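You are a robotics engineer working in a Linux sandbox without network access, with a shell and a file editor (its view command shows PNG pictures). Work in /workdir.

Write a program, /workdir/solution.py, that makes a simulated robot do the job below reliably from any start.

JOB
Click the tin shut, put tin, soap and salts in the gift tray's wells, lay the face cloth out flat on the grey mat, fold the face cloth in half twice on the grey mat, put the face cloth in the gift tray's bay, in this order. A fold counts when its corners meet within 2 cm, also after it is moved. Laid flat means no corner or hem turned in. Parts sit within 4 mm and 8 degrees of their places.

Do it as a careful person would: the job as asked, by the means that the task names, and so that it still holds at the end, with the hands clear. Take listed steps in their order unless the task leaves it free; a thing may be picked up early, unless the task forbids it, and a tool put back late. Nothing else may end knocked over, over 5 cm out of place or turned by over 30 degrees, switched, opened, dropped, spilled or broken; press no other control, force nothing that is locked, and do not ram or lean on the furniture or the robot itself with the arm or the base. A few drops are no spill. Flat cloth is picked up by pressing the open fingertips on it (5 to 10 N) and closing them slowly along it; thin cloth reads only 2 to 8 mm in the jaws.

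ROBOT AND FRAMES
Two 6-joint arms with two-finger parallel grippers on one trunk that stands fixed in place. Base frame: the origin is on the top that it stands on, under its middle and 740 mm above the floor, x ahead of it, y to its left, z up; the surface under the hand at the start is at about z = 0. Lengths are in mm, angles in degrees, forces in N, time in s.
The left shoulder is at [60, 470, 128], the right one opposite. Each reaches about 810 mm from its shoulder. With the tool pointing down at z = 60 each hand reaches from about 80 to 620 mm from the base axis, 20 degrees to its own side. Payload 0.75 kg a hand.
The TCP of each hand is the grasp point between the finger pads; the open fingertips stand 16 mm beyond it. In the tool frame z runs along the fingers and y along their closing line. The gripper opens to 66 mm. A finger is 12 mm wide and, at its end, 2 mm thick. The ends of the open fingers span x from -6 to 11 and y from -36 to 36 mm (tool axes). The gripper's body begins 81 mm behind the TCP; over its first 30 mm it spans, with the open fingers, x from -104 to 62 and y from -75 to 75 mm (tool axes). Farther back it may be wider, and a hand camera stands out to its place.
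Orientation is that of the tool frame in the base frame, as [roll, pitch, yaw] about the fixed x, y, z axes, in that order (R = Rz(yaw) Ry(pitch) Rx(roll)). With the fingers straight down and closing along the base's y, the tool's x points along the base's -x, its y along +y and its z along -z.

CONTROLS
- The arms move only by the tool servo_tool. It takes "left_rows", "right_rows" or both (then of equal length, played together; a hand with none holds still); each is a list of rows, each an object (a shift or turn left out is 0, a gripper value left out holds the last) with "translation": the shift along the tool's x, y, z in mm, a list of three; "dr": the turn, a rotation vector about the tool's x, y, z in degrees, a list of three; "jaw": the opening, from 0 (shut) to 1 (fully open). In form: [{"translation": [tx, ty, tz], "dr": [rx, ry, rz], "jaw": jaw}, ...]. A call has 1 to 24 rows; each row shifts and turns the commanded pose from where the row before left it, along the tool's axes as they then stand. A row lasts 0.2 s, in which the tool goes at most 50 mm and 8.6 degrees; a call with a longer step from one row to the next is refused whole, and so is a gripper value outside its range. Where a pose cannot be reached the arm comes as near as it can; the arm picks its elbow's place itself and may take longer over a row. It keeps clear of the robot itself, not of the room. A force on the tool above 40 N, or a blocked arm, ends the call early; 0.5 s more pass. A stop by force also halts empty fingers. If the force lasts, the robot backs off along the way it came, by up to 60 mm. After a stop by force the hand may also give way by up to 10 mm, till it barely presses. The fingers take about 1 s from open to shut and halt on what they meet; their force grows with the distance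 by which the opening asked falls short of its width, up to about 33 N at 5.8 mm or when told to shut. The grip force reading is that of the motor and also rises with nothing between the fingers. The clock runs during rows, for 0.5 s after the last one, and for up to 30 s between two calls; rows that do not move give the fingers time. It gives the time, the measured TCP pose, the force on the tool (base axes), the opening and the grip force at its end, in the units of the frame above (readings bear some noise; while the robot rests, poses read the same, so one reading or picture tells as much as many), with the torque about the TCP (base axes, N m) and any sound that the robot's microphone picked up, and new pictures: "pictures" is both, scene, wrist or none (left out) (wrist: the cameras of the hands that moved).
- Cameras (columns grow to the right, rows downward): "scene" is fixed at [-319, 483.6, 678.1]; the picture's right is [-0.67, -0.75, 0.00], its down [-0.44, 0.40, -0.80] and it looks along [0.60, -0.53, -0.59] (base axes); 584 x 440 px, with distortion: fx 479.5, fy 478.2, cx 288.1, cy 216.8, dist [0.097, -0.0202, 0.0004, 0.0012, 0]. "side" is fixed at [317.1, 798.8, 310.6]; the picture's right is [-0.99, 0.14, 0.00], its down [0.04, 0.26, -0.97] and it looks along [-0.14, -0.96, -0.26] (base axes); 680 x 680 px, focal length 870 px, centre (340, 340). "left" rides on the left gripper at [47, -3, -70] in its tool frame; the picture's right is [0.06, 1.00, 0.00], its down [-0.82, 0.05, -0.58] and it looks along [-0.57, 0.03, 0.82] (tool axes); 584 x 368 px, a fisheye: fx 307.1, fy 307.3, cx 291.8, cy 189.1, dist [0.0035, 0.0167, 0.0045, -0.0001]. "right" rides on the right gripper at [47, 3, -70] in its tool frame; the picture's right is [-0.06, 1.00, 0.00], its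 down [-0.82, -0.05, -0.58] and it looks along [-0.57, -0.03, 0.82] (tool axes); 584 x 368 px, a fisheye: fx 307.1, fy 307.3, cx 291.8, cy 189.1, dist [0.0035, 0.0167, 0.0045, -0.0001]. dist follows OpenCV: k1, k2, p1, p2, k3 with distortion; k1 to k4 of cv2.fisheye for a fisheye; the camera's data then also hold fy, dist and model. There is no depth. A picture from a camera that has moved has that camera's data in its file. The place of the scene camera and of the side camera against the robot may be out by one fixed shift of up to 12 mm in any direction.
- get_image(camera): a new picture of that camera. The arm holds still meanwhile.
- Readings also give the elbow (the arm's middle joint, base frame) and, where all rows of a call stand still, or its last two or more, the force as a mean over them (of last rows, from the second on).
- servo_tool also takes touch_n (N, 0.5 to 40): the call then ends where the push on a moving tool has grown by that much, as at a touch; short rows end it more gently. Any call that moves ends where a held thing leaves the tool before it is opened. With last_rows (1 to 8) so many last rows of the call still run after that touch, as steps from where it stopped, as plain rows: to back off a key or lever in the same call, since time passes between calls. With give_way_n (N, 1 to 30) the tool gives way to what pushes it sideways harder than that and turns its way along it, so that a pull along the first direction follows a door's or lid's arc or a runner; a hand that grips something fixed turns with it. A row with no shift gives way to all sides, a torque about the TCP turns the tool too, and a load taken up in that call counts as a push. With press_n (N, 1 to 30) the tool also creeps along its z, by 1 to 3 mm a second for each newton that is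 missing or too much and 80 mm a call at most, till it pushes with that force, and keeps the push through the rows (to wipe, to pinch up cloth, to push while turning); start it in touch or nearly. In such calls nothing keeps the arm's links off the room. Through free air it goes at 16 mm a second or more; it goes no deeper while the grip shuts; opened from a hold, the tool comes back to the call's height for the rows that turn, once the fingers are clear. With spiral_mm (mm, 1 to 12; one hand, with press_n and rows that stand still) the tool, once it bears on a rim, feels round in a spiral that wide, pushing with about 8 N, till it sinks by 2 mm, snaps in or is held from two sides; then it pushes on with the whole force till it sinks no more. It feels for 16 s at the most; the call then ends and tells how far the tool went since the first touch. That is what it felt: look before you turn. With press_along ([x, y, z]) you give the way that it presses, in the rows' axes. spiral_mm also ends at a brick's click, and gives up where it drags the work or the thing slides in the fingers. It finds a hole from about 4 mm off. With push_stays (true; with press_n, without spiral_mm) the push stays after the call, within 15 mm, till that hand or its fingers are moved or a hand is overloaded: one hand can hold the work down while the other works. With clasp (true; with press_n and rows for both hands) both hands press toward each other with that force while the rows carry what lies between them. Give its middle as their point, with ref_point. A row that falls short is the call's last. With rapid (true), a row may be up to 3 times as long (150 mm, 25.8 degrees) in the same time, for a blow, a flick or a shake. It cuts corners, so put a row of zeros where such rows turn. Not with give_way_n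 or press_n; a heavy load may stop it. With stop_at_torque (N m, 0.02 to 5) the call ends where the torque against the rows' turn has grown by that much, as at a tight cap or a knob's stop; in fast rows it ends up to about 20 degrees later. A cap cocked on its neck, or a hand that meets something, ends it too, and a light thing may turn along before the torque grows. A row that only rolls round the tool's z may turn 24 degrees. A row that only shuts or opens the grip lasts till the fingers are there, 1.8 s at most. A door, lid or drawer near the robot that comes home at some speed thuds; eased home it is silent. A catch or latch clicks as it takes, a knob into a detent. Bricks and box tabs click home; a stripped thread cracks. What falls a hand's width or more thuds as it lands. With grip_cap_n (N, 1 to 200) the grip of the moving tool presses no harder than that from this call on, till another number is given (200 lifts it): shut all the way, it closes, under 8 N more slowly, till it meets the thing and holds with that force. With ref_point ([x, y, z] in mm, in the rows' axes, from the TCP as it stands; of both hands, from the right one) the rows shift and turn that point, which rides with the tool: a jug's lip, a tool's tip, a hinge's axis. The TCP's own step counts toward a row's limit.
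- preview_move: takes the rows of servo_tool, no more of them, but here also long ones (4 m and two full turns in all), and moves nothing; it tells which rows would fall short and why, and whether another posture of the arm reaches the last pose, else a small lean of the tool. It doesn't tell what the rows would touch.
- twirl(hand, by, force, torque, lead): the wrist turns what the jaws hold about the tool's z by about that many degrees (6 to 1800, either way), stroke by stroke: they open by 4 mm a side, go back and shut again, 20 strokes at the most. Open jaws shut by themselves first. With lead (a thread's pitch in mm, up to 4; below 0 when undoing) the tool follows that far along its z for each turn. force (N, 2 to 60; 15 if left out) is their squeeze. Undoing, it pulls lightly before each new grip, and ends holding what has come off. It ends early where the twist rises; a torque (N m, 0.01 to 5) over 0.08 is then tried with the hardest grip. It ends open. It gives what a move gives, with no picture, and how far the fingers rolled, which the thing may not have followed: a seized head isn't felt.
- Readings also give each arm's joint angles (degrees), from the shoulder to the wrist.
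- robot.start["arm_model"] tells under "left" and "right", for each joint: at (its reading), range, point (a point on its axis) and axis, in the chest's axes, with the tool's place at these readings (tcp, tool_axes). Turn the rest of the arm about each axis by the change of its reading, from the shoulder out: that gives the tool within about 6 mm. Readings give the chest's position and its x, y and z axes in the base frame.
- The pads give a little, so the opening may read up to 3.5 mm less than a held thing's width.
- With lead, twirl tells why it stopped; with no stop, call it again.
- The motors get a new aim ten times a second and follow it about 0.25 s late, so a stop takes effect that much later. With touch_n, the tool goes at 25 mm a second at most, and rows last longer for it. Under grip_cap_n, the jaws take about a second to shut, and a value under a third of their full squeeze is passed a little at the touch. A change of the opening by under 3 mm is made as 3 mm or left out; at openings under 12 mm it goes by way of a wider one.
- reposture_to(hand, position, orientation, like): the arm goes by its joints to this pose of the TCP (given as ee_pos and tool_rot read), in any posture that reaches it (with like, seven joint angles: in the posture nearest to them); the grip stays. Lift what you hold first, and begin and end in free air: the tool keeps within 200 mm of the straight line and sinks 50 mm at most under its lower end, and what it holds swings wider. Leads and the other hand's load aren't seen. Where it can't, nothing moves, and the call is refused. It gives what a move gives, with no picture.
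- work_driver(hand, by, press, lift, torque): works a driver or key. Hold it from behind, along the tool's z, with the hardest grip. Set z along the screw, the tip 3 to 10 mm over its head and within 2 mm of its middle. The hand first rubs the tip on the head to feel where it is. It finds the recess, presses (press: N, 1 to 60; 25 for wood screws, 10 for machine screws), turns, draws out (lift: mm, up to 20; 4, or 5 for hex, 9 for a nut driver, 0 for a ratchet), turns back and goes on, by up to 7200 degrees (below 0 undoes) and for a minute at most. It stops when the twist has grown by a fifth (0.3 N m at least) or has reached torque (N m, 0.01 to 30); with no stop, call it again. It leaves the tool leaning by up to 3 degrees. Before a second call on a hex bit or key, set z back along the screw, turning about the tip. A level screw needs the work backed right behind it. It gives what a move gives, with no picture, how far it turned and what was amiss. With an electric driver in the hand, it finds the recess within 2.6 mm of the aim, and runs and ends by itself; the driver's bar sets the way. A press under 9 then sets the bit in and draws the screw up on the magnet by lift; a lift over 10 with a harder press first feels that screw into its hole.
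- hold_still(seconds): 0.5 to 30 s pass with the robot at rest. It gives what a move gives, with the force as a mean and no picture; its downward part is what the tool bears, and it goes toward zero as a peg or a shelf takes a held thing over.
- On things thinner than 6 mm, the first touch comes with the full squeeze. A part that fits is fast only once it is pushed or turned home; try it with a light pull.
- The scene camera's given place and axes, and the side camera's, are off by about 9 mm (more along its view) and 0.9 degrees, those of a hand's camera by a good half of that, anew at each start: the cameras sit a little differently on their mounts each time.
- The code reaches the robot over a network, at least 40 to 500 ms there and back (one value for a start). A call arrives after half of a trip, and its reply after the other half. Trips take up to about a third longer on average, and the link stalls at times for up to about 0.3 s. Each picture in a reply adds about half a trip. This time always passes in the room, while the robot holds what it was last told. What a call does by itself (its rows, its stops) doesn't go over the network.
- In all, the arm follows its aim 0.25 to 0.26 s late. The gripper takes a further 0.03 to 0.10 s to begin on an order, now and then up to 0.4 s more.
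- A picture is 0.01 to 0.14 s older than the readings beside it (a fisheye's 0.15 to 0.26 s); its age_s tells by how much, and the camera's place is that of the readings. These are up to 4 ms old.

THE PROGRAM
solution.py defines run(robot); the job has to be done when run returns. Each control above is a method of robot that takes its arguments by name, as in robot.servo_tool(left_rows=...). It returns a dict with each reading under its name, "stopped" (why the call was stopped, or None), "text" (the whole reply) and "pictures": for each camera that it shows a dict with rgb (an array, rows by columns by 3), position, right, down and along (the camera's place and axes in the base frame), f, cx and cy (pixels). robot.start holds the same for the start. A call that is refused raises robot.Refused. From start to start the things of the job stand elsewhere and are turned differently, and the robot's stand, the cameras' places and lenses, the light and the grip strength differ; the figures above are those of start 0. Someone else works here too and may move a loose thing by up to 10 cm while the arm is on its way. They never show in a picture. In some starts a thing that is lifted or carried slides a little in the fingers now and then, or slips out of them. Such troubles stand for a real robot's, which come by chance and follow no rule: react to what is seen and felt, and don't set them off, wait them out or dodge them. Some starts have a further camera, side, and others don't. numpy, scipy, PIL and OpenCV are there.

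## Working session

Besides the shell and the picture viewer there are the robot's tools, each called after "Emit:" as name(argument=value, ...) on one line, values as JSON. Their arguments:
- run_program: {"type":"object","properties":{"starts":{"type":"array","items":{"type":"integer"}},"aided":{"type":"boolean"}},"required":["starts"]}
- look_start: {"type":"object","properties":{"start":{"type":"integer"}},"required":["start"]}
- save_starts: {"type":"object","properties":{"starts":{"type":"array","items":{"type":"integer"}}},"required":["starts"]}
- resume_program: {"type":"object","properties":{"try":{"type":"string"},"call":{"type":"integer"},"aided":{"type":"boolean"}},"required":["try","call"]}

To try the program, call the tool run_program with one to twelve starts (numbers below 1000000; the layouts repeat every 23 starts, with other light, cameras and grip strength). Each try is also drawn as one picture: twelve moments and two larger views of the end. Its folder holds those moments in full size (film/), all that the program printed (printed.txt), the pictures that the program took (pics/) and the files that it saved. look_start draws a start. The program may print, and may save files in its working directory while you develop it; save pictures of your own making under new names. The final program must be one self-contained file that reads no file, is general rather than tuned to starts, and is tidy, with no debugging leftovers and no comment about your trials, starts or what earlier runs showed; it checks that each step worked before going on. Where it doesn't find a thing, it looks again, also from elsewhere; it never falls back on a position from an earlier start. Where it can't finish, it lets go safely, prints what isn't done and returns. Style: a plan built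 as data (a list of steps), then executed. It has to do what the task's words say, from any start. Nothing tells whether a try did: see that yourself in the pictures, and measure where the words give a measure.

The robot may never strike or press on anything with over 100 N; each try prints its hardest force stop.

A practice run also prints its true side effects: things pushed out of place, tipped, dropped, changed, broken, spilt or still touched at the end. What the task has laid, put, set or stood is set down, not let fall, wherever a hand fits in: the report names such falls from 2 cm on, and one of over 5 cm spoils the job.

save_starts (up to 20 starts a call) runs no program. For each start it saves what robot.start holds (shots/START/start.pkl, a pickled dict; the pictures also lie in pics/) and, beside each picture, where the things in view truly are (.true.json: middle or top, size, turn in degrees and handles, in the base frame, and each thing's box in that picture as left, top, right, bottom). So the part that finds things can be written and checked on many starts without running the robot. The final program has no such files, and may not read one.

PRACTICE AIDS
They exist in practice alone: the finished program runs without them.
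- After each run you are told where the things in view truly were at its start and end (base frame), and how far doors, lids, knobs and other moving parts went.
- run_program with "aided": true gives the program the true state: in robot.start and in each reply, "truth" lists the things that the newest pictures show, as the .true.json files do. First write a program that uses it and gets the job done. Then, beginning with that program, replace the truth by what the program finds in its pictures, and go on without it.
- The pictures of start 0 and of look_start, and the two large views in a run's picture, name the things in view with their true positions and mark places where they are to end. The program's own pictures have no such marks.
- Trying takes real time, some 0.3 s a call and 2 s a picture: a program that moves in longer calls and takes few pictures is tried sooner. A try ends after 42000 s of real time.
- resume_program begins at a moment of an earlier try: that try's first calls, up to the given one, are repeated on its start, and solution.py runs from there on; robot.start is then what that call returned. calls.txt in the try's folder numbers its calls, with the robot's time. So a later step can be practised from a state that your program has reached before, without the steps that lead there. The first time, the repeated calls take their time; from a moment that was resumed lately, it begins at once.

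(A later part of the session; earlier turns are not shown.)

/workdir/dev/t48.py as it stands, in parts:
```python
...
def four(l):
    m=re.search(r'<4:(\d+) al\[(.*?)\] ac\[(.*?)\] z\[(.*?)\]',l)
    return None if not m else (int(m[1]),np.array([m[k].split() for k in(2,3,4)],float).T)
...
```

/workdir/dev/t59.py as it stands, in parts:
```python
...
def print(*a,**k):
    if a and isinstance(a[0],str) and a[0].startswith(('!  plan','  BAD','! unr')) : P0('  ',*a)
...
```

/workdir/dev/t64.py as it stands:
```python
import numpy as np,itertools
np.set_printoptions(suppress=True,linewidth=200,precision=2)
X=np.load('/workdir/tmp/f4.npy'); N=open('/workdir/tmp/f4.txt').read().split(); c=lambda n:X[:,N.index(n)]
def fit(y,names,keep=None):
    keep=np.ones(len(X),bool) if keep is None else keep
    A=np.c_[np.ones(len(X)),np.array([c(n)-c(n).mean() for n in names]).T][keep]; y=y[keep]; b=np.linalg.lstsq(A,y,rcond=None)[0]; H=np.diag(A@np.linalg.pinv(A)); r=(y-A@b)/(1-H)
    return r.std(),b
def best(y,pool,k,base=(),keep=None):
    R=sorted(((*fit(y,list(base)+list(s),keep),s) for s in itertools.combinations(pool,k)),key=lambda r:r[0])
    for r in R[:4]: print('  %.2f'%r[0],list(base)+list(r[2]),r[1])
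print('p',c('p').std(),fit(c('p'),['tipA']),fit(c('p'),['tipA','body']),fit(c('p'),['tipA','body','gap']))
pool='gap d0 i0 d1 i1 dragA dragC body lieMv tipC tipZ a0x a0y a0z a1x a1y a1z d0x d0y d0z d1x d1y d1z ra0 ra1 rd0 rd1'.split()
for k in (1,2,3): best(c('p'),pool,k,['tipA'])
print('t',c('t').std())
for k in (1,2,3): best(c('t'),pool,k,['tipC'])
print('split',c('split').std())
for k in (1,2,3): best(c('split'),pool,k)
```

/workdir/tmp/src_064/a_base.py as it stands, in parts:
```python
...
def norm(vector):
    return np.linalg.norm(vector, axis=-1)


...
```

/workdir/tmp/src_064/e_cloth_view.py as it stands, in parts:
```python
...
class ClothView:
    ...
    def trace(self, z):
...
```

```bash
cd /workdir; cat dev/t49.py; for d in runs/06[56]_*; do echo $d; grep -E "^! +(wiped|stack|took|hang|laid|free)" $d/trace.txt | tail -6 | grep -E "wiped|took|hang|laid|free" | sed -e 's/\[[^]]*\.\]//g' -e 's/[-0-9]*,[-0-9]*,[-0-9]* //g' | cut -c1-90; done 2>/dev/null | head -150
```

```text
import sys,re,glob,numpy as np
exec(open('/workdir/dev/t48.py').read().split('import os')[0])
print('start | mat al | mat ac | took gap z | hang z | laid gap z | d_al | d_ac')
for run in sys.argv[1:]:
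  for d in sorted(glob.glob('/workdir/runs/%03d_*'%int(run)),key=lambda d:int(d.split('start')[1])):
    T=[l[1:].strip() for l in open(d+'/trace.txt') if l.startswith('!')]; g=lambda t:[l for l in T if l.startswith(t)]
    try:
        st=g('stack')[-1]; Q=q(st); Q[:,:2]-=Q[:,:2].mean(0); tk=four(g('took')[-1])[1]; h=four(g('hang')[-1])[1]; la=four(g('laid')[-1])[1]; m,fr=four((g('free') or g('bay'))[-1])
    except Exception as e: continue
    D=np.linalg.norm(Q[:,None,:2]-Q[None,:,:2],axis=-1).max()
    print('%3s %s %2.0f>%2d|%s|%s|%4s%s|%s|%4s%s|%s|%s'%(d.split('start')[1],st.split(']')[0][7:].split()[3:4],D,m,f(Q[:,0]),f(Q[:,1]),g('took')[-1].split()[1],f(tk[:,2]),f(h[:,2]-h[:,2].min()),g('laid')[-1].split()[1],f(la[:,2]),f(fr[:,0]-Q[:,0]),f(fr[:,1]-Q[:,1])))
runs/065_start161
!  wiped <4:14 al[-9  5  3  0] ac[ 3  1  2 -7] z[22 16  9  5] top41>
!  took 9.2  <4:14 al[-5  6  1 -2] ac[ 6 -3 -5  2] z[44 43 29 15] top44>
!  hang 8.9 <4:21 al[  1  10  -1 -10] ac[ 4 -3 -4  4] z[219 210 200 190] top234>  
!  laid 8.6 <4:14 al[-8  6  4 -1] ac[ 1  1 -4  1] z[59 59 42 30] top61>
!  free <4:19 al[-2  8  3 -8] ac[-4 -5  3  5] z[38 25 16 14] top41>
runs/065_start163
runs/065_start164
!  wiped <4:14 al[-9  5  5  0] ac[ 3  1  3 -6] z[24 16 10  8] top41>
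!  took 9.6  <4:15 al[-4  7  4 -6] ac[ 8  1 -5 -3] z[47 44 32 15] top49>
!  hang 9.1 <4:22 al[  0   9   4 -13] ac[ 5  0 -3 -2] z[225 217 207 194] top237>  
!  laid 8.6 <4:15 al[-6  6  6 -6] ac[ 6  1 -3 -3] z[61 59 47 30] top61>
!  free <4:13 al[-7  6  5 -4] ac[ 0 -1  2 -2] z[31 22 15  9] top44>
runs/065_start165
!  wiped <4:18 al[-8  1  7  0] ac[-2  0  8 -7] z[23 14  9  6] top35>
!  took 12.8  <4:17 al[-9  1  7  0] ac[ 4 -2 -2  0] z[50 43 31 15] top50>
!  hang 12.1 <4:14 al[-3  5  6 -8] ac[ 2 -3  0  2] z[229 217 203 192] top236>  
!  laid 11.2 <4:19 al[-10   2   8   0] ac[ 5 -1 -2 -1] z[63 57 41 27] top63>
!  free <4:18 al[-6  3  6 -3] ac[-3 -2 10 -4] z[30 17 14  9] top45>
runs/065_start166
!  wiped <4:33 al[-15   8   7   0] ac[ 14   8  -8 -15] z[23 18 14  8] top46>
!  took 10.4  <4:20 al[-10   5   7  -1] ac[ 6  5 -4 -7] z[25 35 40 19] top40>
!  hang 9.2 <4:22 al[-11   5   9  -4] ac[ 4  6 -4 -8] z[206 213 216 196] top223>  
!  laid 8.6 <4:21 al[-9  6  6 -2] ac[ 8  6 -6 -8] z[38 48 53 27] top53>
!  free <4:28 al[-11   8   7  -4] ac[ 11   4 -11  -4] z[32 26 22 10] top43>
runs/065_start167
!  wiped <4:20 al[-5 -4 11 -2] ac[11 -5  3 -9] z[23 15 11  5] top44>
!  took 11.5  <4:19 al[-2 -7 12 -2] ac[ 6 -3 -3 -1] z[34 44 33 18] top44>
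!  hang 10.8 <4:19 al[-1 -2 11 -8] ac[ 6 -4 -3  0] z[214 225 207 199] top229>  
!  laid 10.5 <4:20 al[-1 -8 12 -2] ac[ 6 -2 -4  0] z[47 58 46 31] top58>
!  free <4:22 al[-5 -4 12 -3] ac[13 -9  3 -7] z[31 27 19 16] top47>
runs/065_start169
!  wiped <4:26 al[-14   9   4   1] ac[12  1 -5 -9] z[30 21 12  6] top49>
!  took 9.4  <4:16 al[-9  6  3 -1] ac[ 4  3 -6 -1] z[34 41 34 19] top43>
!  hang 8.7 <4:16 al[-7  9  4 -6] ac[ 2  4 -6  0] z[202 202 196 184] top218>  
!  laid 8.5 <4:13 al[-3  6 -3 -1] ac[ 8 -2 -4  0] z[48 55 48 33] top55>
!  free <4:22 al[-11   9   3  -1] ac[ 5 -4 -7  6] z[31 21 14  9] top42>
runs/065_start171
!  wiped <4:16 al[-10   6   5  -1] ac[ 2  0  4 -7] z[29 17 10  6] top41>
!  took 9.9  <4:13 al[-6  4  4 -3] ac[ 4  1 -5  0] z[49 44 31 16] top49>
!  hang 8.5 <4:19 al[  0   8   2 -10] ac[ 2 -1 -3  2] z[225 215 203 194] top233>  
!  laid 8.7 <4:15 al[-8  4  6 -2] ac[ 3  0 -4  1] z[65 59 46 32] top65>
!  free <4:15 al[-7  7  6 -6] ac[-3 -3 -1  7] z[42 31 24 16] top42>
runs/065_start174
!  wiped <4:20 al[-3  3  5 -5] ac[  9  -2   3 -11] z[24 16 10  5] top43>
!  took 9.4  <4:9 al[ 0  2  3 -5] ac[ 6 -3 -2 -1] z[36 41 27 19] top42>
!  hang 8.5 <4:16 al[  2   6   1 -10] ac[ 5 -4 -1  0] z[201 203 191 187] top216>  
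!  laid 8.4 <4:10 al[ 3 -1  2 -5] ac[ 4 -4 -4  4] z[49 54 41 32] top54>
!  free <4:16 al[-1  3  5 -7] ac[ 8 -8  1  0] z[31 23 17 11] top41>
runs/065_start175
!  wiped <4:17 al[-4  7  3 -6] ac[ 7  4 -2 -8] z[23 16 10  5] top43>
!  took 11.6  <4:16 al[-4  5  5 -6] ac[ 6  1 -7 -1] z[40 40 37 11] top42>
!  hang 10.2 <4:22 al[ -1   9   6 -13] ac[ 4  0 -6  2] z[213 208 205 186] top227>  
!  laid 9.9 <4:16 al[-8  5  7 -5] ac[ 2  5 -4 -2] z[53 53 47 23] top54>
!  free <4:14 al[-5  7  3 -5] ac[ 1  2  1 -4] z[29 21 15  9] top41>
runs/065_start178
!  wiped <4:14 al[-7  5  4 -2] ac[ 2  0  5 -7] z[22 15  9  6] top40>
!  took 10.1  <4:13 al[-6  3  4 -2] ac[ 6 -2 -3  0] z[47 44 32 15] top47>
!  hang 9.5 <4:19 al[  0   8   2 -10] ac[ 3 -3 -2  2] z[220 212 201 189] top234>  
!  laid 8.8 <4:15 al[-9  4  5  0] ac[-2  2  2 -2] z[62 59 43 27] top62>
!  free <4:21 al[ -1   8   5 -11] ac[-4 -6  7  3] z[26 14 10  9] top45>
runs/065_start180
!  wiped <4:16 al[-6  4  5 -3] ac[ 8  1  1 -9] z[23 16 10  5] top43>
!  took 11.9  <4:17 al[-3  4  5 -6] ac[ 8  2 -7 -3] z[35 39 31 16] top42>
!  hang 9.0 <4:16 al[ -2   6   5 -10] ac[ 6  0 -4 -2] z[209 207 201 190] top228>  
!  laid 9.3 <4:15 al[-2  2  4 -6] ac[ 8 -1 -6 -1] z[48 51 42 25] top55>
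!  free <4:13 al[-4  6  5 -7] ac[ 3 -1  0 -2] z[31 22 16  9] top45>
runs/066_start163
!  took 14.2  <4:26 al[-10   8   2   0] ac[ 10   7 -13  -4] z[23 34 27 10] top45>
!  hang 12.5 <4:24 al[-10  10   4  -4] ac[  7   8 -12  -3] z[209 215 206 194] top226>  
!  laid 12.0 <4:19 al[-4 10 -2 -4] ac[11  0 -8 -3] z[37 48 42 24] top52>
!  free <4:33 al[-10   8   7  -5] ac[ 17   7 -11 -14] z[33 24 17 15] top51>
runs/066_start185
!  wiped <4:23 al[-1 10 -2 -7] ac[  8   5  -4 -10] z[21 16 11  6] top40>
!  took 9.5  <4:20 al[  0  10   0 -10] ac[ 6  0 -6  0] z[35 33 32 19] top40>
!  hang 8.4 <4:23 al[  2  10   0 -12] ac[ 4  2 -6  0] z[207 201 204 196] top225>  
!  laid 8.4 <4:21 al[  0  10   0 -10] ac[ 5  1 -5 -2] z[47 44 46 33] top54>
!  free <4:21 al[ 0 10 -2 -9] ac[ 6  5 -8 -3] z[28 20 18 11] top38>
runs/066_start189
!  wiped <4:18 al[-3  9 -1 -5] ac[ 6  4 -1 -8] z[21 16  9  5] top41>
!  took 9.4  <4:17 al[-2 10  0 -8] ac[ 5  1 -5 -1] z[38 41 35 22] top44>
!  hang 8.4 <4:22 al[  0  12   0 -10] ac[ 5  1 -5  0] z[217 215 213 202] top230>  
!  laid 8.4 <4:18 al[ 1 10 -2 -8] ac[ 6 -2 -4  2] z[53 54 50 36] top59>
!  free <4:22 al[ -1  12  -1 -10] ac[ 1  1 -5  3] z[30 22 17  9] top40>
runs/066_start190
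!  wiped <4:26 al[-3  5  4 -6] ac[  9   9  -2 -15] z[27 19 10  5] top41>
!  took 11.8  <4:13 al[-2  5  4 -8] ac[ 6  0 -5 -2] z[35 33 30 17] top42>
!  hang 9.6 <4:18 al[  1   6   4 -12] ac[ 6  0 -4 -2] z[205 199 197 191] top227>  
!  laid 9.7 <4:14 al[ 0  6  4 -8] ac[ 6  0 -5  0] z[48 46 42 30] top55>
!  free <4:13 al[ 0  5  3 -8] ac[ 8 -1 -4 -3] z[30 23 17 11] top42>
runs/066_start191
!  wiped <4:34 al[-17   8   8   2] ac[ 10  12  -4 -18] z[20 17 13  6] top44>
!  took 10.2  <4:15 al[-8  6  4  0] ac[ 1  6 -2 -5] z[37 29 31 22] top46>
!  hang 9.2 <4:16 al[-7  4  5 -2] ac[-2 10 -2 -6] z[193 182 182 179] top214>  
!  laid 8.6 <4:25 al[-9  9  8 -7] ac[  1   9   0 -10] z[49 41 42 28] top56>
!  free <4:22 al[-9  7 10 -8] ac[ 0  6  3 -9] z[39 30 23 11] top43>
runs/066_start192
!  wiped <4:23 al[-4  7  2 -5] ac[  2  10  -1 -10] z[19 14  9  6] top41>
!  took 11.2  <4:15 al[-3  8  2 -6] ac[ 6  1 -5 -3] z[43 33 32 18] top44>
!  hang 9.4 <4:20 al[  2   7   3 -11] ac[ 4  4 -4 -4] z[216 204 203 192] top236>  
!  laid 9.1 <4:26 al[  2  12   0 -14] ac[ 4 -3 -4  2] z[55 44 42 19] top56>
!  free <4:26 al[  1  11   3 -14] ac[ 1  3 -2 -2] z[34 24 21  9] top44>
runs/066_start194
!  wiped <4:13 al[-4  5  3 -4] ac[ 4  2  1 -8] z[21 16 10  5] top41>
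!  took 12.0  <4:16 al[-2  7  3 -8] ac[ 7  1 -8 -1] z[43 43 38  8] top46>
!  hang 11.2 <4:28 al[  2  10   6 -18] ac[ 7  0 -7  1] z[215 212 207 183] top230>  
!  laid 11.2 <4:16 al[-2  6  6 -8] ac[ 7  0 -7 -1] z[59 59 54 21] top61>
!  free <4:16 al[-3  6  4 -6] ac[ 4  3  3 -9] z[29 23 16 10] top42>
runs/066_start195
!  wiped <4:18 al[-10   6   3   1] ac[  3   6   2 -11] z[22 16  9  5] top45>
!  took 13.7  <4:16 al[-5  6  4 -6] ac[ 8  3 -3 -8] z[37 36 34 16] top44>
!  hang 11.2 <4:21 al[ -2   8   5 -11] ac[ 6  3 -4 -6] z[210 203 201 190] top233>  
!  laid 11.2 <4:18 al[-10   2   6   2] ac[  0   8   2 -10] z[54 52 47 32] top59>
!  free <4:17 al[-7  6  4 -3] ac[  3   4   3 -11] z[29 23 16 15] top46>
runs/066_start197
!  wiped <4:19 al[-7  8  2 -2] ac[  6   4   1 -11] z[22 14  9  4] top43>
!  took 8.8  <4:15 al[-4  9  2 -6] ac[ 4  1 -4 -1] z[34 33 28 17] top40>
!  hang 8.1 <4:21 al[ -1  10   2 -11] ac[ 2  1 -4  0] z[214 207 205 199] top234>  
!  laid 8.1 <4:18 al[ 0  8 -2 -6] ac[ 5 -5 -4  5] z[47 45 41 29] top54>
!  free <4:24 al[  0  11   0 -11] ac[12  2 -7 -6] z[25 15 11  9] top40>
runs/066_start199
runs/066_start200
!  wiped <4:20 al[-11   8   3   0] ac[  7   6  -2 -10] z[23 16 10  5] top47>
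!  took 10.4  <4:15 al[-7  8  3 -3] ac[ 5  2 -5 -1] z[38 36 33 18] top43>
!  hang 8.6 <4:16 al[-6  9  4 -7] ac[ 3  3 -5  0] z[217 212 209 197] top229>  
!  laid 8.3 <4:16 al[-9  7  4 -3] ac[ 2  4 -4 -2] z[51 51 47 32] top58>
!  free <4:17 al[-10   7   4  -1] ac[-1 -2 -4  7] z[35 23 18  9] top43>
runs/066_start202
!  wiped <4:17 al[-1  7  1 -7] ac[ 8  0  0 -8] z[21 17  9  7] top42>
!  took 13.0  <4:14 al[ 0  7  1 -7] ac[ 7 -1 -6 -1] z[38 41 31 17] top41>
!  hang 11.4 <4:20 al[  1   9   1 -11] ac[ 6  0 -6  0] z[217 217 209 198] top227>  
!  laid 11.0 <4:15 al[ 1  7 -1 -8] ac[ 6 -1 -6  0] z[53 55 46 32] top57>
!  free <4:18 al[  2   8   1 -10] ac[ 4  0  0 -4] z[28 20 15 13] top43>
```

```bash
cd /workdir; cat dev/t30.py; cat dev/montage.py
```

```text
exec(open('/workdir/dev/lib.py').read())
# wrist pictures (apex, down) of fold 1
ims=[];labs=[]
for rs in sys.argv[1].split(','):
    run,s=rs.split(':'); d='/workdir/runs/%03d_start%s'%(int(run),s); L=load(d); n=0; marks=[]
    for l in open(d+'/trace.txt'):
        if l.startswith('#'): n=int(l.split()[0][1:])
        if l.startswith('!'): marks.append((l[1:].split()[0],n))
    for cam in sys.argv[3].split(','):
      for tag in sys.argv[2].split(','):
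        name,_,k=tag.partition(':'); n=[n for t,n in marks if t==name][int(k or 0)]
        i=next(i for i in range(n,-1,-1) if cam in (L[i]['out'].get('pictures') or {})); im=bgr(L[i]['out']['pictures'][cam]['rgb'])
        g=(im/255.)**0.8*255; ims.append(g[20:368,92:492].astype(np.uint8)); labs.append('%s #%d %s %s'%(rs,i,tag,cam[0]))
montage(ims,'/workdir/tmp/m1.png',int(sys.argv[4]),float(sys.argv[5]),labs)
import sys, cv2, numpy as np
def montage(files, out, cols=3, scale=1.0, labels=None):
    ims=[cv2.imread(f) if isinstance(f,str) else f for f in files]
    ims=[cv2.resize(i,None,fx=scale,fy=scale,interpolation=cv2.INTER_AREA if scale<1 else cv2.INTER_CUBIC) for i in ims]
    h=max(i.shape[0] for i in ims); w=max(i.shape[1] for i in ims)
    rows=(len(ims)+cols-1)//cols
    M=np.zeros((rows*h,cols*w,3),np.uint8)
    for k,i in enumerate(ims):
        i=i.copy()
        lab=labels[k] if labels else (files[k][-28:] if isinstance(files[k],str) else str(k))
        cv2.putText(i,lab,(3,14),cv2.FONT_HERSHEY_SIMPLEX,0.45,(0,0,0),3); cv2.putText(i,lab,(3,14),cv2.FONT_HERSHEY_SIMPLEX,0.45,(0,255,255),1)
        M[(k//cols)*h:(k//cols)*h+i.shape[0],(k%cols)*w:(k%cols)*w+i.shape[1]]=i
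    cv2.imwrite(out,M)
if __name__=='__main__':
    montage(sys.argv[4:],sys.argv[1],int(sys.argv[2]),float(sys.argv[3]))
```

```bash
cd /workdir; python3 dev/t30.py 65:164,65:166,66:185,66:191 wiped,square,square:1 right 3 1.0 2>&1 | tail -3; python3 dev/t30.py 65:164,65:166,66:185,66:191 apex:1,done:1,wiped,square right 4 1.0
```

```text
(no output)
```

View /workdir/tmp/m1.png

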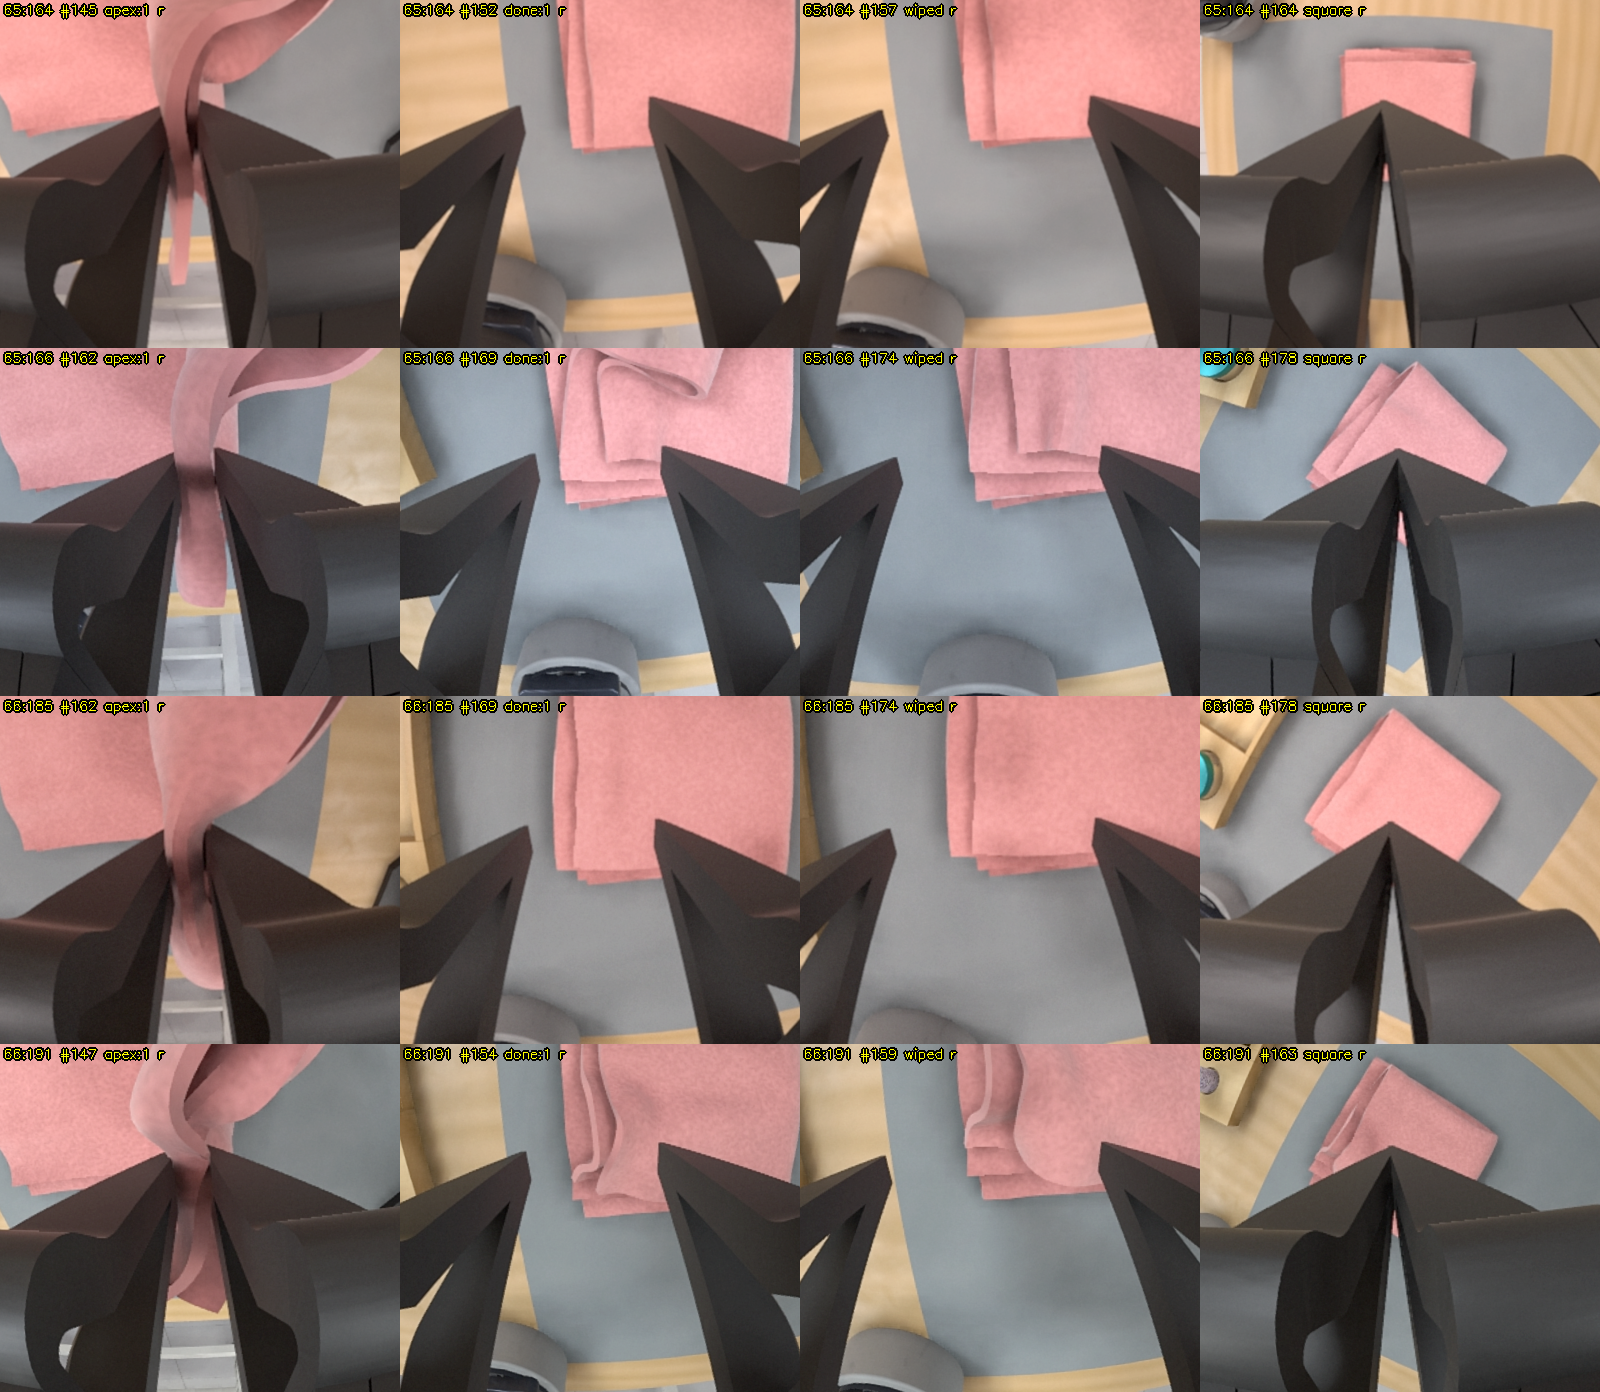

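```bash
cd /workdir; cat > dev/t65.py <<'E'
exec(open('/workdir/dev/t64.py').read().split("print('p'")[0])
def add(n,v):
    global X
    X=np.c_[X,v]; N.append(n)
add('im',(c('i0')+c('i1'))/2); add('tc',c('tipC')-c('im')); add('dm',(c('d0')+c('d1'))/2); add('tph',c('ins')+c('im'))
add('u',(c('p')+c('t'))/2); add('v',(c('p')-c('t'))/2); add('new',(c('run')>=65)*1.); add('fl',c('dm')-c('dragA'))
keep=c('tph')<8; print(keep.sum())
pool='gap d0 i0 d1 i1 im dm fl dragA dragC body lieMv tipA tc tipZ new'.split()
for y in 'u v p t'.split():
    print(y,c(y)[keep].mean().round(1),c(y)[keep].std().round(1))
    for k in (1,2,3,4): 
        R=sorted(((*fit(c(y),list(s),keep),s) for s in itertools.combinations(pool,k)),key=lambda r:r[0])
        for r in R[:2]: print('  %.2f'%r[0],r[2],r[1])
for n in ('tipA','tc','body','fl'): print(n,c(n)[keep].mean().round(1),c(n)[keep].std().round(1))
E
python3 dev/t65.py; for d in runs/06[456]_*; do grep -E "^! +(done|wiped)" $d/trace.txt | tail -2 | grep -o "<4.*>" | tr '\n' ' '; echo; done | grep . | cut -c1-170
```

```text
37
u 1.6 4.9
  4.01 ('tc',) [1.77 0.66]
  4.68 ('gap',) [ 1.04 -2.69]
  3.61 ('gap', 'tc') [ 1.27 -2.35  0.62]
  3.70 ('d0', 'tc') [1.63 0.47 0.6 ]
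  3.50 ('d0', 'tipA', 'tc') [1.58 0.53 0.32 0.52]
  3.54 ('d0', 'dragA', 'tc') [ 1.51  0.65 -0.54  0.54]
  3.43 ('d0', 'dragA', 'tipA', 'tc') [ 1.49  0.66 -0.42  0.27  0.49]
  3.45 ('d0', 'dragA', 'lieMv', 'tc') [ 1.56  0.6  -0.59  1.93  0.56]
v -2.9 2.8
  2.24 ('tc',) [-2.98 -0.39]
  2.75 ('new',) [-3.02 -2.12]
  2.19 ('gap', 'tc') [-3.19 -1.   -0.4 ]
  2.22 ('d0', 'tc') [-3.03  0.16 -0.41]
  2.19 ('gap', 'tc', 'tipZ') [-3.2  -0.99 -0.4   0.29]
  2.22 ('gap', 'dm', 'tc') [-3.18 -0.9   0.05 -0.41]
  2.18 ('gap', 'i0', 'dragC', 'tc') [-3.12 -1.16 -0.14  0.65 -0.46]
  2.18 ('gap', 'im', 'dragC', 'tc') [-3.14 -1.16 -0.15  0.54 -0.43]
p -1.3 5.2
  4.70 ('gap',) [-2.01 -3.47]
  4.86 ('d0',) [-1.47  0.67]
  4.53 ('d0', 'tipA') [-1.5   0.73  0.46]
  4.60 ('d0', 'dragA') [-1.6   0.91 -0.76]
  4.40 ('d0', 'dragA', 'tipA') [-1.6   0.89 -0.55  0.39]
  4.48 ('gap', 'd0', 'tipA') [-1.83 -1.89  0.5   0.37]
  4.42 ('d0', 'dragA', 'tipA', 'new') [-1.49  0.89 -0.54  0.42  1.63]
  4.45 ('gap', 'd0', 'tipA', 'new') [-1.74 -2.07  0.49  0.4   2.  ]
t 4.5 6.1
  3.77 ('tc',) [4.75 1.05]
  5.82 ('new',) [4.82 5.26]
  3.51 ('lieMv', 'tc') [4.81 2.58 1.06]
  3.66 ('d0', 'tc') [4.66 0.31 1.01]
  3.49 ('gap', 'lieMv', 'tc') [ 4.58 -1.08  2.39  1.05]
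  3.51 ('i1', 'lieMv', 'tc') [4.85 0.17 2.63 1.02]
  3.45 ('d0', 'dragA', 'lieMv', 'tc') [ 4.64  0.38 -0.45  2.47  0.99]
  3.46 ('i1', 'dragC', 'lieMv', 'tc') [ 4.74  0.3  -0.58  2.96  1.03]
tipA -42.7 4.2
tc 4.9 4.7
body 234.6 3.6
fl 37.0 4.2
<4:18 al[-6 10 -3 -1] ac[-2  4  3 -5] z[21 16  9  4] top39> <4:18 al[-6 10 -3 -1] ac[-2  4  3 -5] z[21 15  9  4] top39> 
<4:58 al[ -1   7  14 -20] ac[ 38 -11  -9 -17] z[16 12  3 13] top36> <4:59 al[ -1   7  14 -21] ac[ 38 -11  -9 -18] z[16 12  3 12] top36> 
<4:19 al[-9  7  4 -3] ac[  9  -1   3 -10] z[30 16 10  8] top53> <4:18 al[-9  7  4 -3] ac[  8  -1   3 -10] z[27 16 10  8] top53> 
<4:23 al[-5  2  5 -2] ac[-6 -4 15 -5] z[22 11  9  5] top36> <4:23 al[-5  2  5 -2] ac[-6 -4 15 -5] z[22 11  9  5] top36> 
<4:17 al[-9  4  7 -3] ac[ 1 -3  6 -5] z[23 14 10  5] top40> <4:17 al[-9  4  7 -3] ac[ 1 -3  6 -5] z[23 14 10  5] top40> 
<4:15 al[-7  8  1 -2] ac[ 2  0  4 -5] z[21 17 10  5] top41> <4:15 al[-7  8  1 -2] ac[ 2  0  4 -5] z[21 17 10  5] top41> 
<4:17 al[-9  8  0  0] ac[ 1  1  3 -6] z[23 19 10  6] top42> <4:17 al[-9  8  0  0] ac[ 1  1  3 -6] z[23 19 10  6] top42> 
<4:19 al[-6  1  8 -3] ac[ 0 -3  9 -6] z[24 13 10  6] top39> <4:19 al[-6  1  8 -3] ac[ 0 -3  9 -6] z[24 13 10  6] top39> 
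<4:17 al[-10   5   3   1] ac[-4  0  7 -4] z[21 17 10  5] top38> <4:18 al[-10   5   3   1] ac[-4  0  7 -4] z[21 17 10  5] top38> 
<4:19 al[-10   9   0   2] ac[-2  2  3 -4] z[23 19 10  5] top42> <4:19 al[-10   9   0   2] ac[-2  2  3 -4] z[23 19 10  5] top42> 
<4:18 al[-8 -3  8  2] ac[ 1 -4  9 -6] z[22 11 10  5] top37> <4:18 al[-8 -3  8  2] ac[ 1 -4  9 -6] z[22 11 10  5] top37> 
<4:15 al[-8  7  2  0] ac[ 0  1  5 -6] z[21 17  9  5] top42> <4:15 al[-8  7  2  0] ac[ 0  1  5 -6] z[21 17  9  5] top42> 
<4:14 al[-9  5  3  0] ac[ 3  1  2 -7] z[22 16  9  5] top41> <4:14 al[-9  5  3  0] ac[ 3  1  2 -7] z[22 16  9  5] top41> 
<4:13 al[-8  5  5 -1] ac[ 3  1  2 -6] z[25 16 10  8] top41> <4:14 al[-9  5  5  0] ac[ 3  1  3 -6] z[24 16 10  8] top41> 
<4:18 al[-8  1  7  0] ac[-2  0  8 -7] z[23 14  9  6] top35> <4:18 al[-8  1  7  0] ac[-2  0  8 -7] z[23 14  9  6] top35> 
<4:36 al[-19   9   8   1] ac[ 15   8  -8 -15] z[23 18 15  8] top53> <4:33 al[-15   8   7   0] ac[ 14   8  -8 -15] z[23 18 14  8] top46> 
<4:20 al[-5 -4 11 -2] ac[11 -5  3 -9] z[23 15 11  5] top44> <4:20 al[-5 -4 11 -2] ac[11 -5  3 -9] z[23 15 11  5] top44> 
<4:24 al[-12   9   3   0] ac[12  1 -5 -9] z[27 20 12  6] top50> <4:26 al[-14   9   4   1] ac[12  1 -5 -9] z[30 21 12  6] top49> 
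<4:18 al[-11   7   5  -1] ac[ 2  0  4 -7] z[30 17 10  6] top41> <4:16 al[-10   6   5  -1] ac[ 2  0  4 -7] z[29 17 10  6] top41> 
<4:20 al[-3  3  5 -5] ac[  9  -2   3 -11] z[24 16 10  5] top43> <4:20 al[-3  3  5 -5] ac[  9  -2   3 -11] z[24 16 10  5] top43> 
<4:17 al[-5  7  3 -5] ac[ 6  4 -2 -8] z[24 16 10  5] top43> <4:17 al[-4  7  3 -6] ac[ 7  4 -2 -8] z[23 16 10  5] top43> 
<4:14 al[-7  5  4 -2] ac[ 2  0  5 -7] z[22 15  9  6] top40> <4:14 al[-7  5  4 -2] ac[ 2  0  5 -7] z[22 15  9  6] top40> 
<4:16 al[-6  4  5 -3] ac[ 8  1  1 -9] z[23 16 10  5] top43> <4:16 al[-6  4  5 -3] ac[ 8  1  1 -9] z[23 16 10  5] top43> 
<4:37 al[-15   7   6   2] ac[ 19   7 -11 -15] z[31 17 14  6] top51> <4:36 al[-15   7   6   2] ac[ 18   7 -11 -14] z[30 17 14  6] top51> 
<4:23 al[-1 10 -2 -7] ac[  8   5  -4 -10] z[21 16 11  6] top40> <4:23 al[-1 10 -2 -7] ac[  8   5  -4 -10] z[21 16 11  6] top40> 
<4:18 al[-3  9 -1 -5] ac[ 6  4 -1 -8] z[21 16  9  5] top41> <4:18 al[-3  9 -1 -5] ac[ 6  4 -1 -8] z[21 16  9  5] top41> 
<4:23 al[-6  5  5 -4] ac[  7   8  -1 -14] z[41 23 13  5] top44> <4:26 al[-3  5  4 -6] ac[  9   9  -2 -15] z[27 19 10  5] top41> 
<4:29 al[-10   5   6  -1] ac[  7  12  -2 -17] z[30 20 14  6] top44> <4:34 al[-17   8   8   2] ac[ 10  12  -4 -18] z[20 17 13  6] top44> 
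<4:23 al[-4  6  2 -4] ac[  4   9  -2 -11] z[23 22 12  7] top43> <4:23 al[-4  7  2 -5] ac[  2  10  -1 -10] z[19 14  9  6] top41> 
<4:13 al[-4  5  3 -4] ac[ 5  2  1 -8] z[21 16 10  5] top41> <4:13 al[-4  5  3 -4] ac[ 4  2  1 -8] z[21 16 10  5] top41> 
<4:18 al[-10   6   3   1] ac[  3   6   2 -11] z[22 16  9  5] top45> <4:18 al[-10   6   3   1] ac[  3   6   2 -11] z[22 16  9  5] top45> 
<4:19 al[-7  8  2 -2] ac[  6   4   1 -11] z[22 14  9  4] top43> <4:19 al[-7  8  2 -2] ac[  6   4   1 -11] z[22 14  9  4] top43> 
<4:22 al[-12   8   3   1] ac[  7   5  -2 -11] z[25 17 10  5] top47> <4:20 al[-11   8   3   0] ac[  7   6  -2 -10] z[23 16 10  5] top47> 
<4:17 al[-2  7  1 -6] ac[ 8  0  0 -8] z[21 17  9  7] top42> <4:17 al[-1  7  1 -7] ac[ 8  0  0 -8] z[21 17  9  7] top42> 
```

```bash
cd /workdir; cat > dev/t66.py <<'E'
import sys,re,glob,numpy as np
exec(open('/workdir/dev/t48.py').read().split('import os')[0])
from scipy.optimize import minimize
B=np.array([[1,-1,0,0],[0,0,1,-1],[.5,.5,-.5,-.5],[.25]*4]); Bi=np.linalg.inv(B)
M=[];D=[]
for run in (51,64,65,66):
  for d in sorted(glob.glob('/workdir/runs/%03d_*'%int(run))):
    T=[l[1:].strip() for l in open(d+'/trace.txt') if l.startswith('!')]; g=lambda t:[l for l in T if l.startswith(t)]
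    if not g('wiped') or not four(g('wiped')[0]): continue
    m,Q=four(g('wiped')[0]); a=(B@Q[:,:2])[:3]
    if m>45: continue
    out=a[0,0]<=-19 or a[2,1]>=17 and run>=65
    if run>=65 and g('free') and not out: D.append((B@four(g('free')[0])[1][:,:2])[:3]-a)
    if not out: M.append((run,a))
D=np.array(D); R=np.array([r for r,_ in M]); M=np.array([a for _,a in M])
print('pack',len(D),D.mean(0).ravel(),D.std(0).ravel()); print(np.corrcoef(D.reshape(-1,6).T).round(2))
for r in (51,64,65,66): print(r,(R==r).sum(),M[R==r].mean(0).ravel(),M[R==r].std(0).ravel())
Mc=np.concatenate([M[R==r]-M[R==r].mean(0) for r in (64,65,66)]); base=M[R>=65].mean(0)
rng=np.random.default_rng(0); n=20000
def gen(X,sc=1): return rng.multivariate_normal(np.zeros(6),np.cov(X.reshape(-1,6).T),n).reshape(-1,3,2)*sc
def spread(S,edge=False):
    P=np.einsum('ij,njk->nik',Bi[:,:3],S); d=np.linalg.norm(P[:,:,None]-P[:,None],axis=-1)
    return d[:,[0,1,2,3],[1,2,3,0]].max(1) if edge else d.max((1,2))
def study(name,A,Dn,dm):
    def S(x): return A+base+np.array([[x[0],x[1]],[x[0],x[2]],[x[3],x[4]]])
    soft=lambda v:1/(1+np.exp((v-20)/.5))
    f=lambda x:-(soft(spread(S(x)))*soft(spread(S(x)+dm+Dn))).mean()+1e-3*(x[1]-x[2])**2/10
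    r=minimize(f,np.zeros(5),method='Powell',options=dict(xtol=.2,ftol=1e-3)); s=S(r.x)
    print('%-22s now %.2f best %.2f mat %.2f bay %.2f edge %.2f'%(name,-f(np.zeros(5)),-r.fun,(spread(s)<=20).mean(),(spread(s+dm+Dn)<=20).mean(),((spread(s,1)<=20)&(spread(s+dm+Dn,1)<=20)).mean()),s.mean(0).ravel())
A=gen(Mc); Dn=gen(D); dm=D.mean(0); print('mat sd',A.std(0).ravel())
study('as is',A,Dn,dm)
sc=lambda **k:np.array([[k.get('a',1),k.get('b',1)],[k.get('c',1),k.get('d',1)],[k.get('p',1),k.get('t',1)]])
study('t .7',A*sc(t=.7),Dn,dm); study('p .6',A*sc(p=.6),Dn,dm); study('p,t .5',A*sc(p=.5,t=.5),Dn,dm)
study('splits .6',A*sc(a=.6,b=.6,c=.6,d=.6),Dn,dm)
study('pack half',A,Dn*.5,dm*.5); study('pack none',A,Dn*0,dm*0); study('all',A*sc(p=.6,t=.7,a=.7,b=.7,c=.7,d=.7),Dn*.5,dm*.5)
E
python3 dev/t66.py
```

```text
pack 16 [ 1.3  0.5  4.5 -7.2  4.2 -5.3] [1.6 3.7 3.  6.1 3.2 4.2]
[[ 1.   0.3  0.6 -0.3  0.7 -0.1]
 [ 0.3  1.   0.3 -0.1  0.3  0.3]
 [ 0.6  0.3  1.  -0.4  0.9 -0.3]
 [-0.3 -0.1 -0.4  1.  -0.5  0.4]
 [ 0.7  0.3  0.9 -0.5  1.  -0.2]
 [-0.1  0.3 -0.3  0.4 -0.2  1. ]]
51 10 [-4.4  3.5  9.3  9.9 -0.2  5.3] [5.2 4.  9.3 8.6 6.9 7. ]
64 10 [-12.6   1.    4.6  12.2  -2.6  -0.7] [4.2 4.3 4.1 3.5 3.7 4.4]
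65 9 [-10.3   4.8   7.4  10.9  -3.2   4.8] [4.3 5.3 2.8 2.6 3.4 3.5]
66 7 [-11.7   0.9   5.3   9.1   3.1   9.7] [2.7 4.7 2.  2.4 4.  2.1]
mat sd [4.  4.8 3.2 3.  3.8 3.6]
as is                  now 0.61 best 0.73 mat 0.92 bay 0.77 edge 0.87 [-11.1   0.6   6.3   6.3  -3.4   5.2]
t .7                   now 0.64 best 0.76 mat 0.93 bay 0.79 edge 0.88 [-11.1   0.7   6.3   6.7  -3.4   5.6]
p .6                   now 0.65 best 0.79 mat 0.95 bay 0.82 edge 0.87 [-11.1   0.5   6.3   6.6  -3.9   5.2]
p,t .5                 now 0.71 best 0.83 mat 0.97 bay 0.86 edge 0.89 [-11.2   0.9   6.3   7.1  -4.3   5.7]
splits .6              now 0.68 best 0.80 mat 0.95 bay 0.83 edge 0.94 [-11.8  -0.    5.6   6.1  -3.7   5.6]
pack half              now 0.77 best 0.92 mat 0.97 bay 0.94 edge 0.97 [-9.4  1.7  8.1  3.2 -1.4  2.8]
pack none              now 0.78 best 0.96 mat 0.98 bay 0.98 edge 0.99 [-7.7  1.5  9.7  0.5 -0.   0.8]
all                    now 0.93 best 0.99 mat 1.00 bay 1.00 edge 1.00 [-9.5  0.9  7.9  5.  -2.4  3.7]
```

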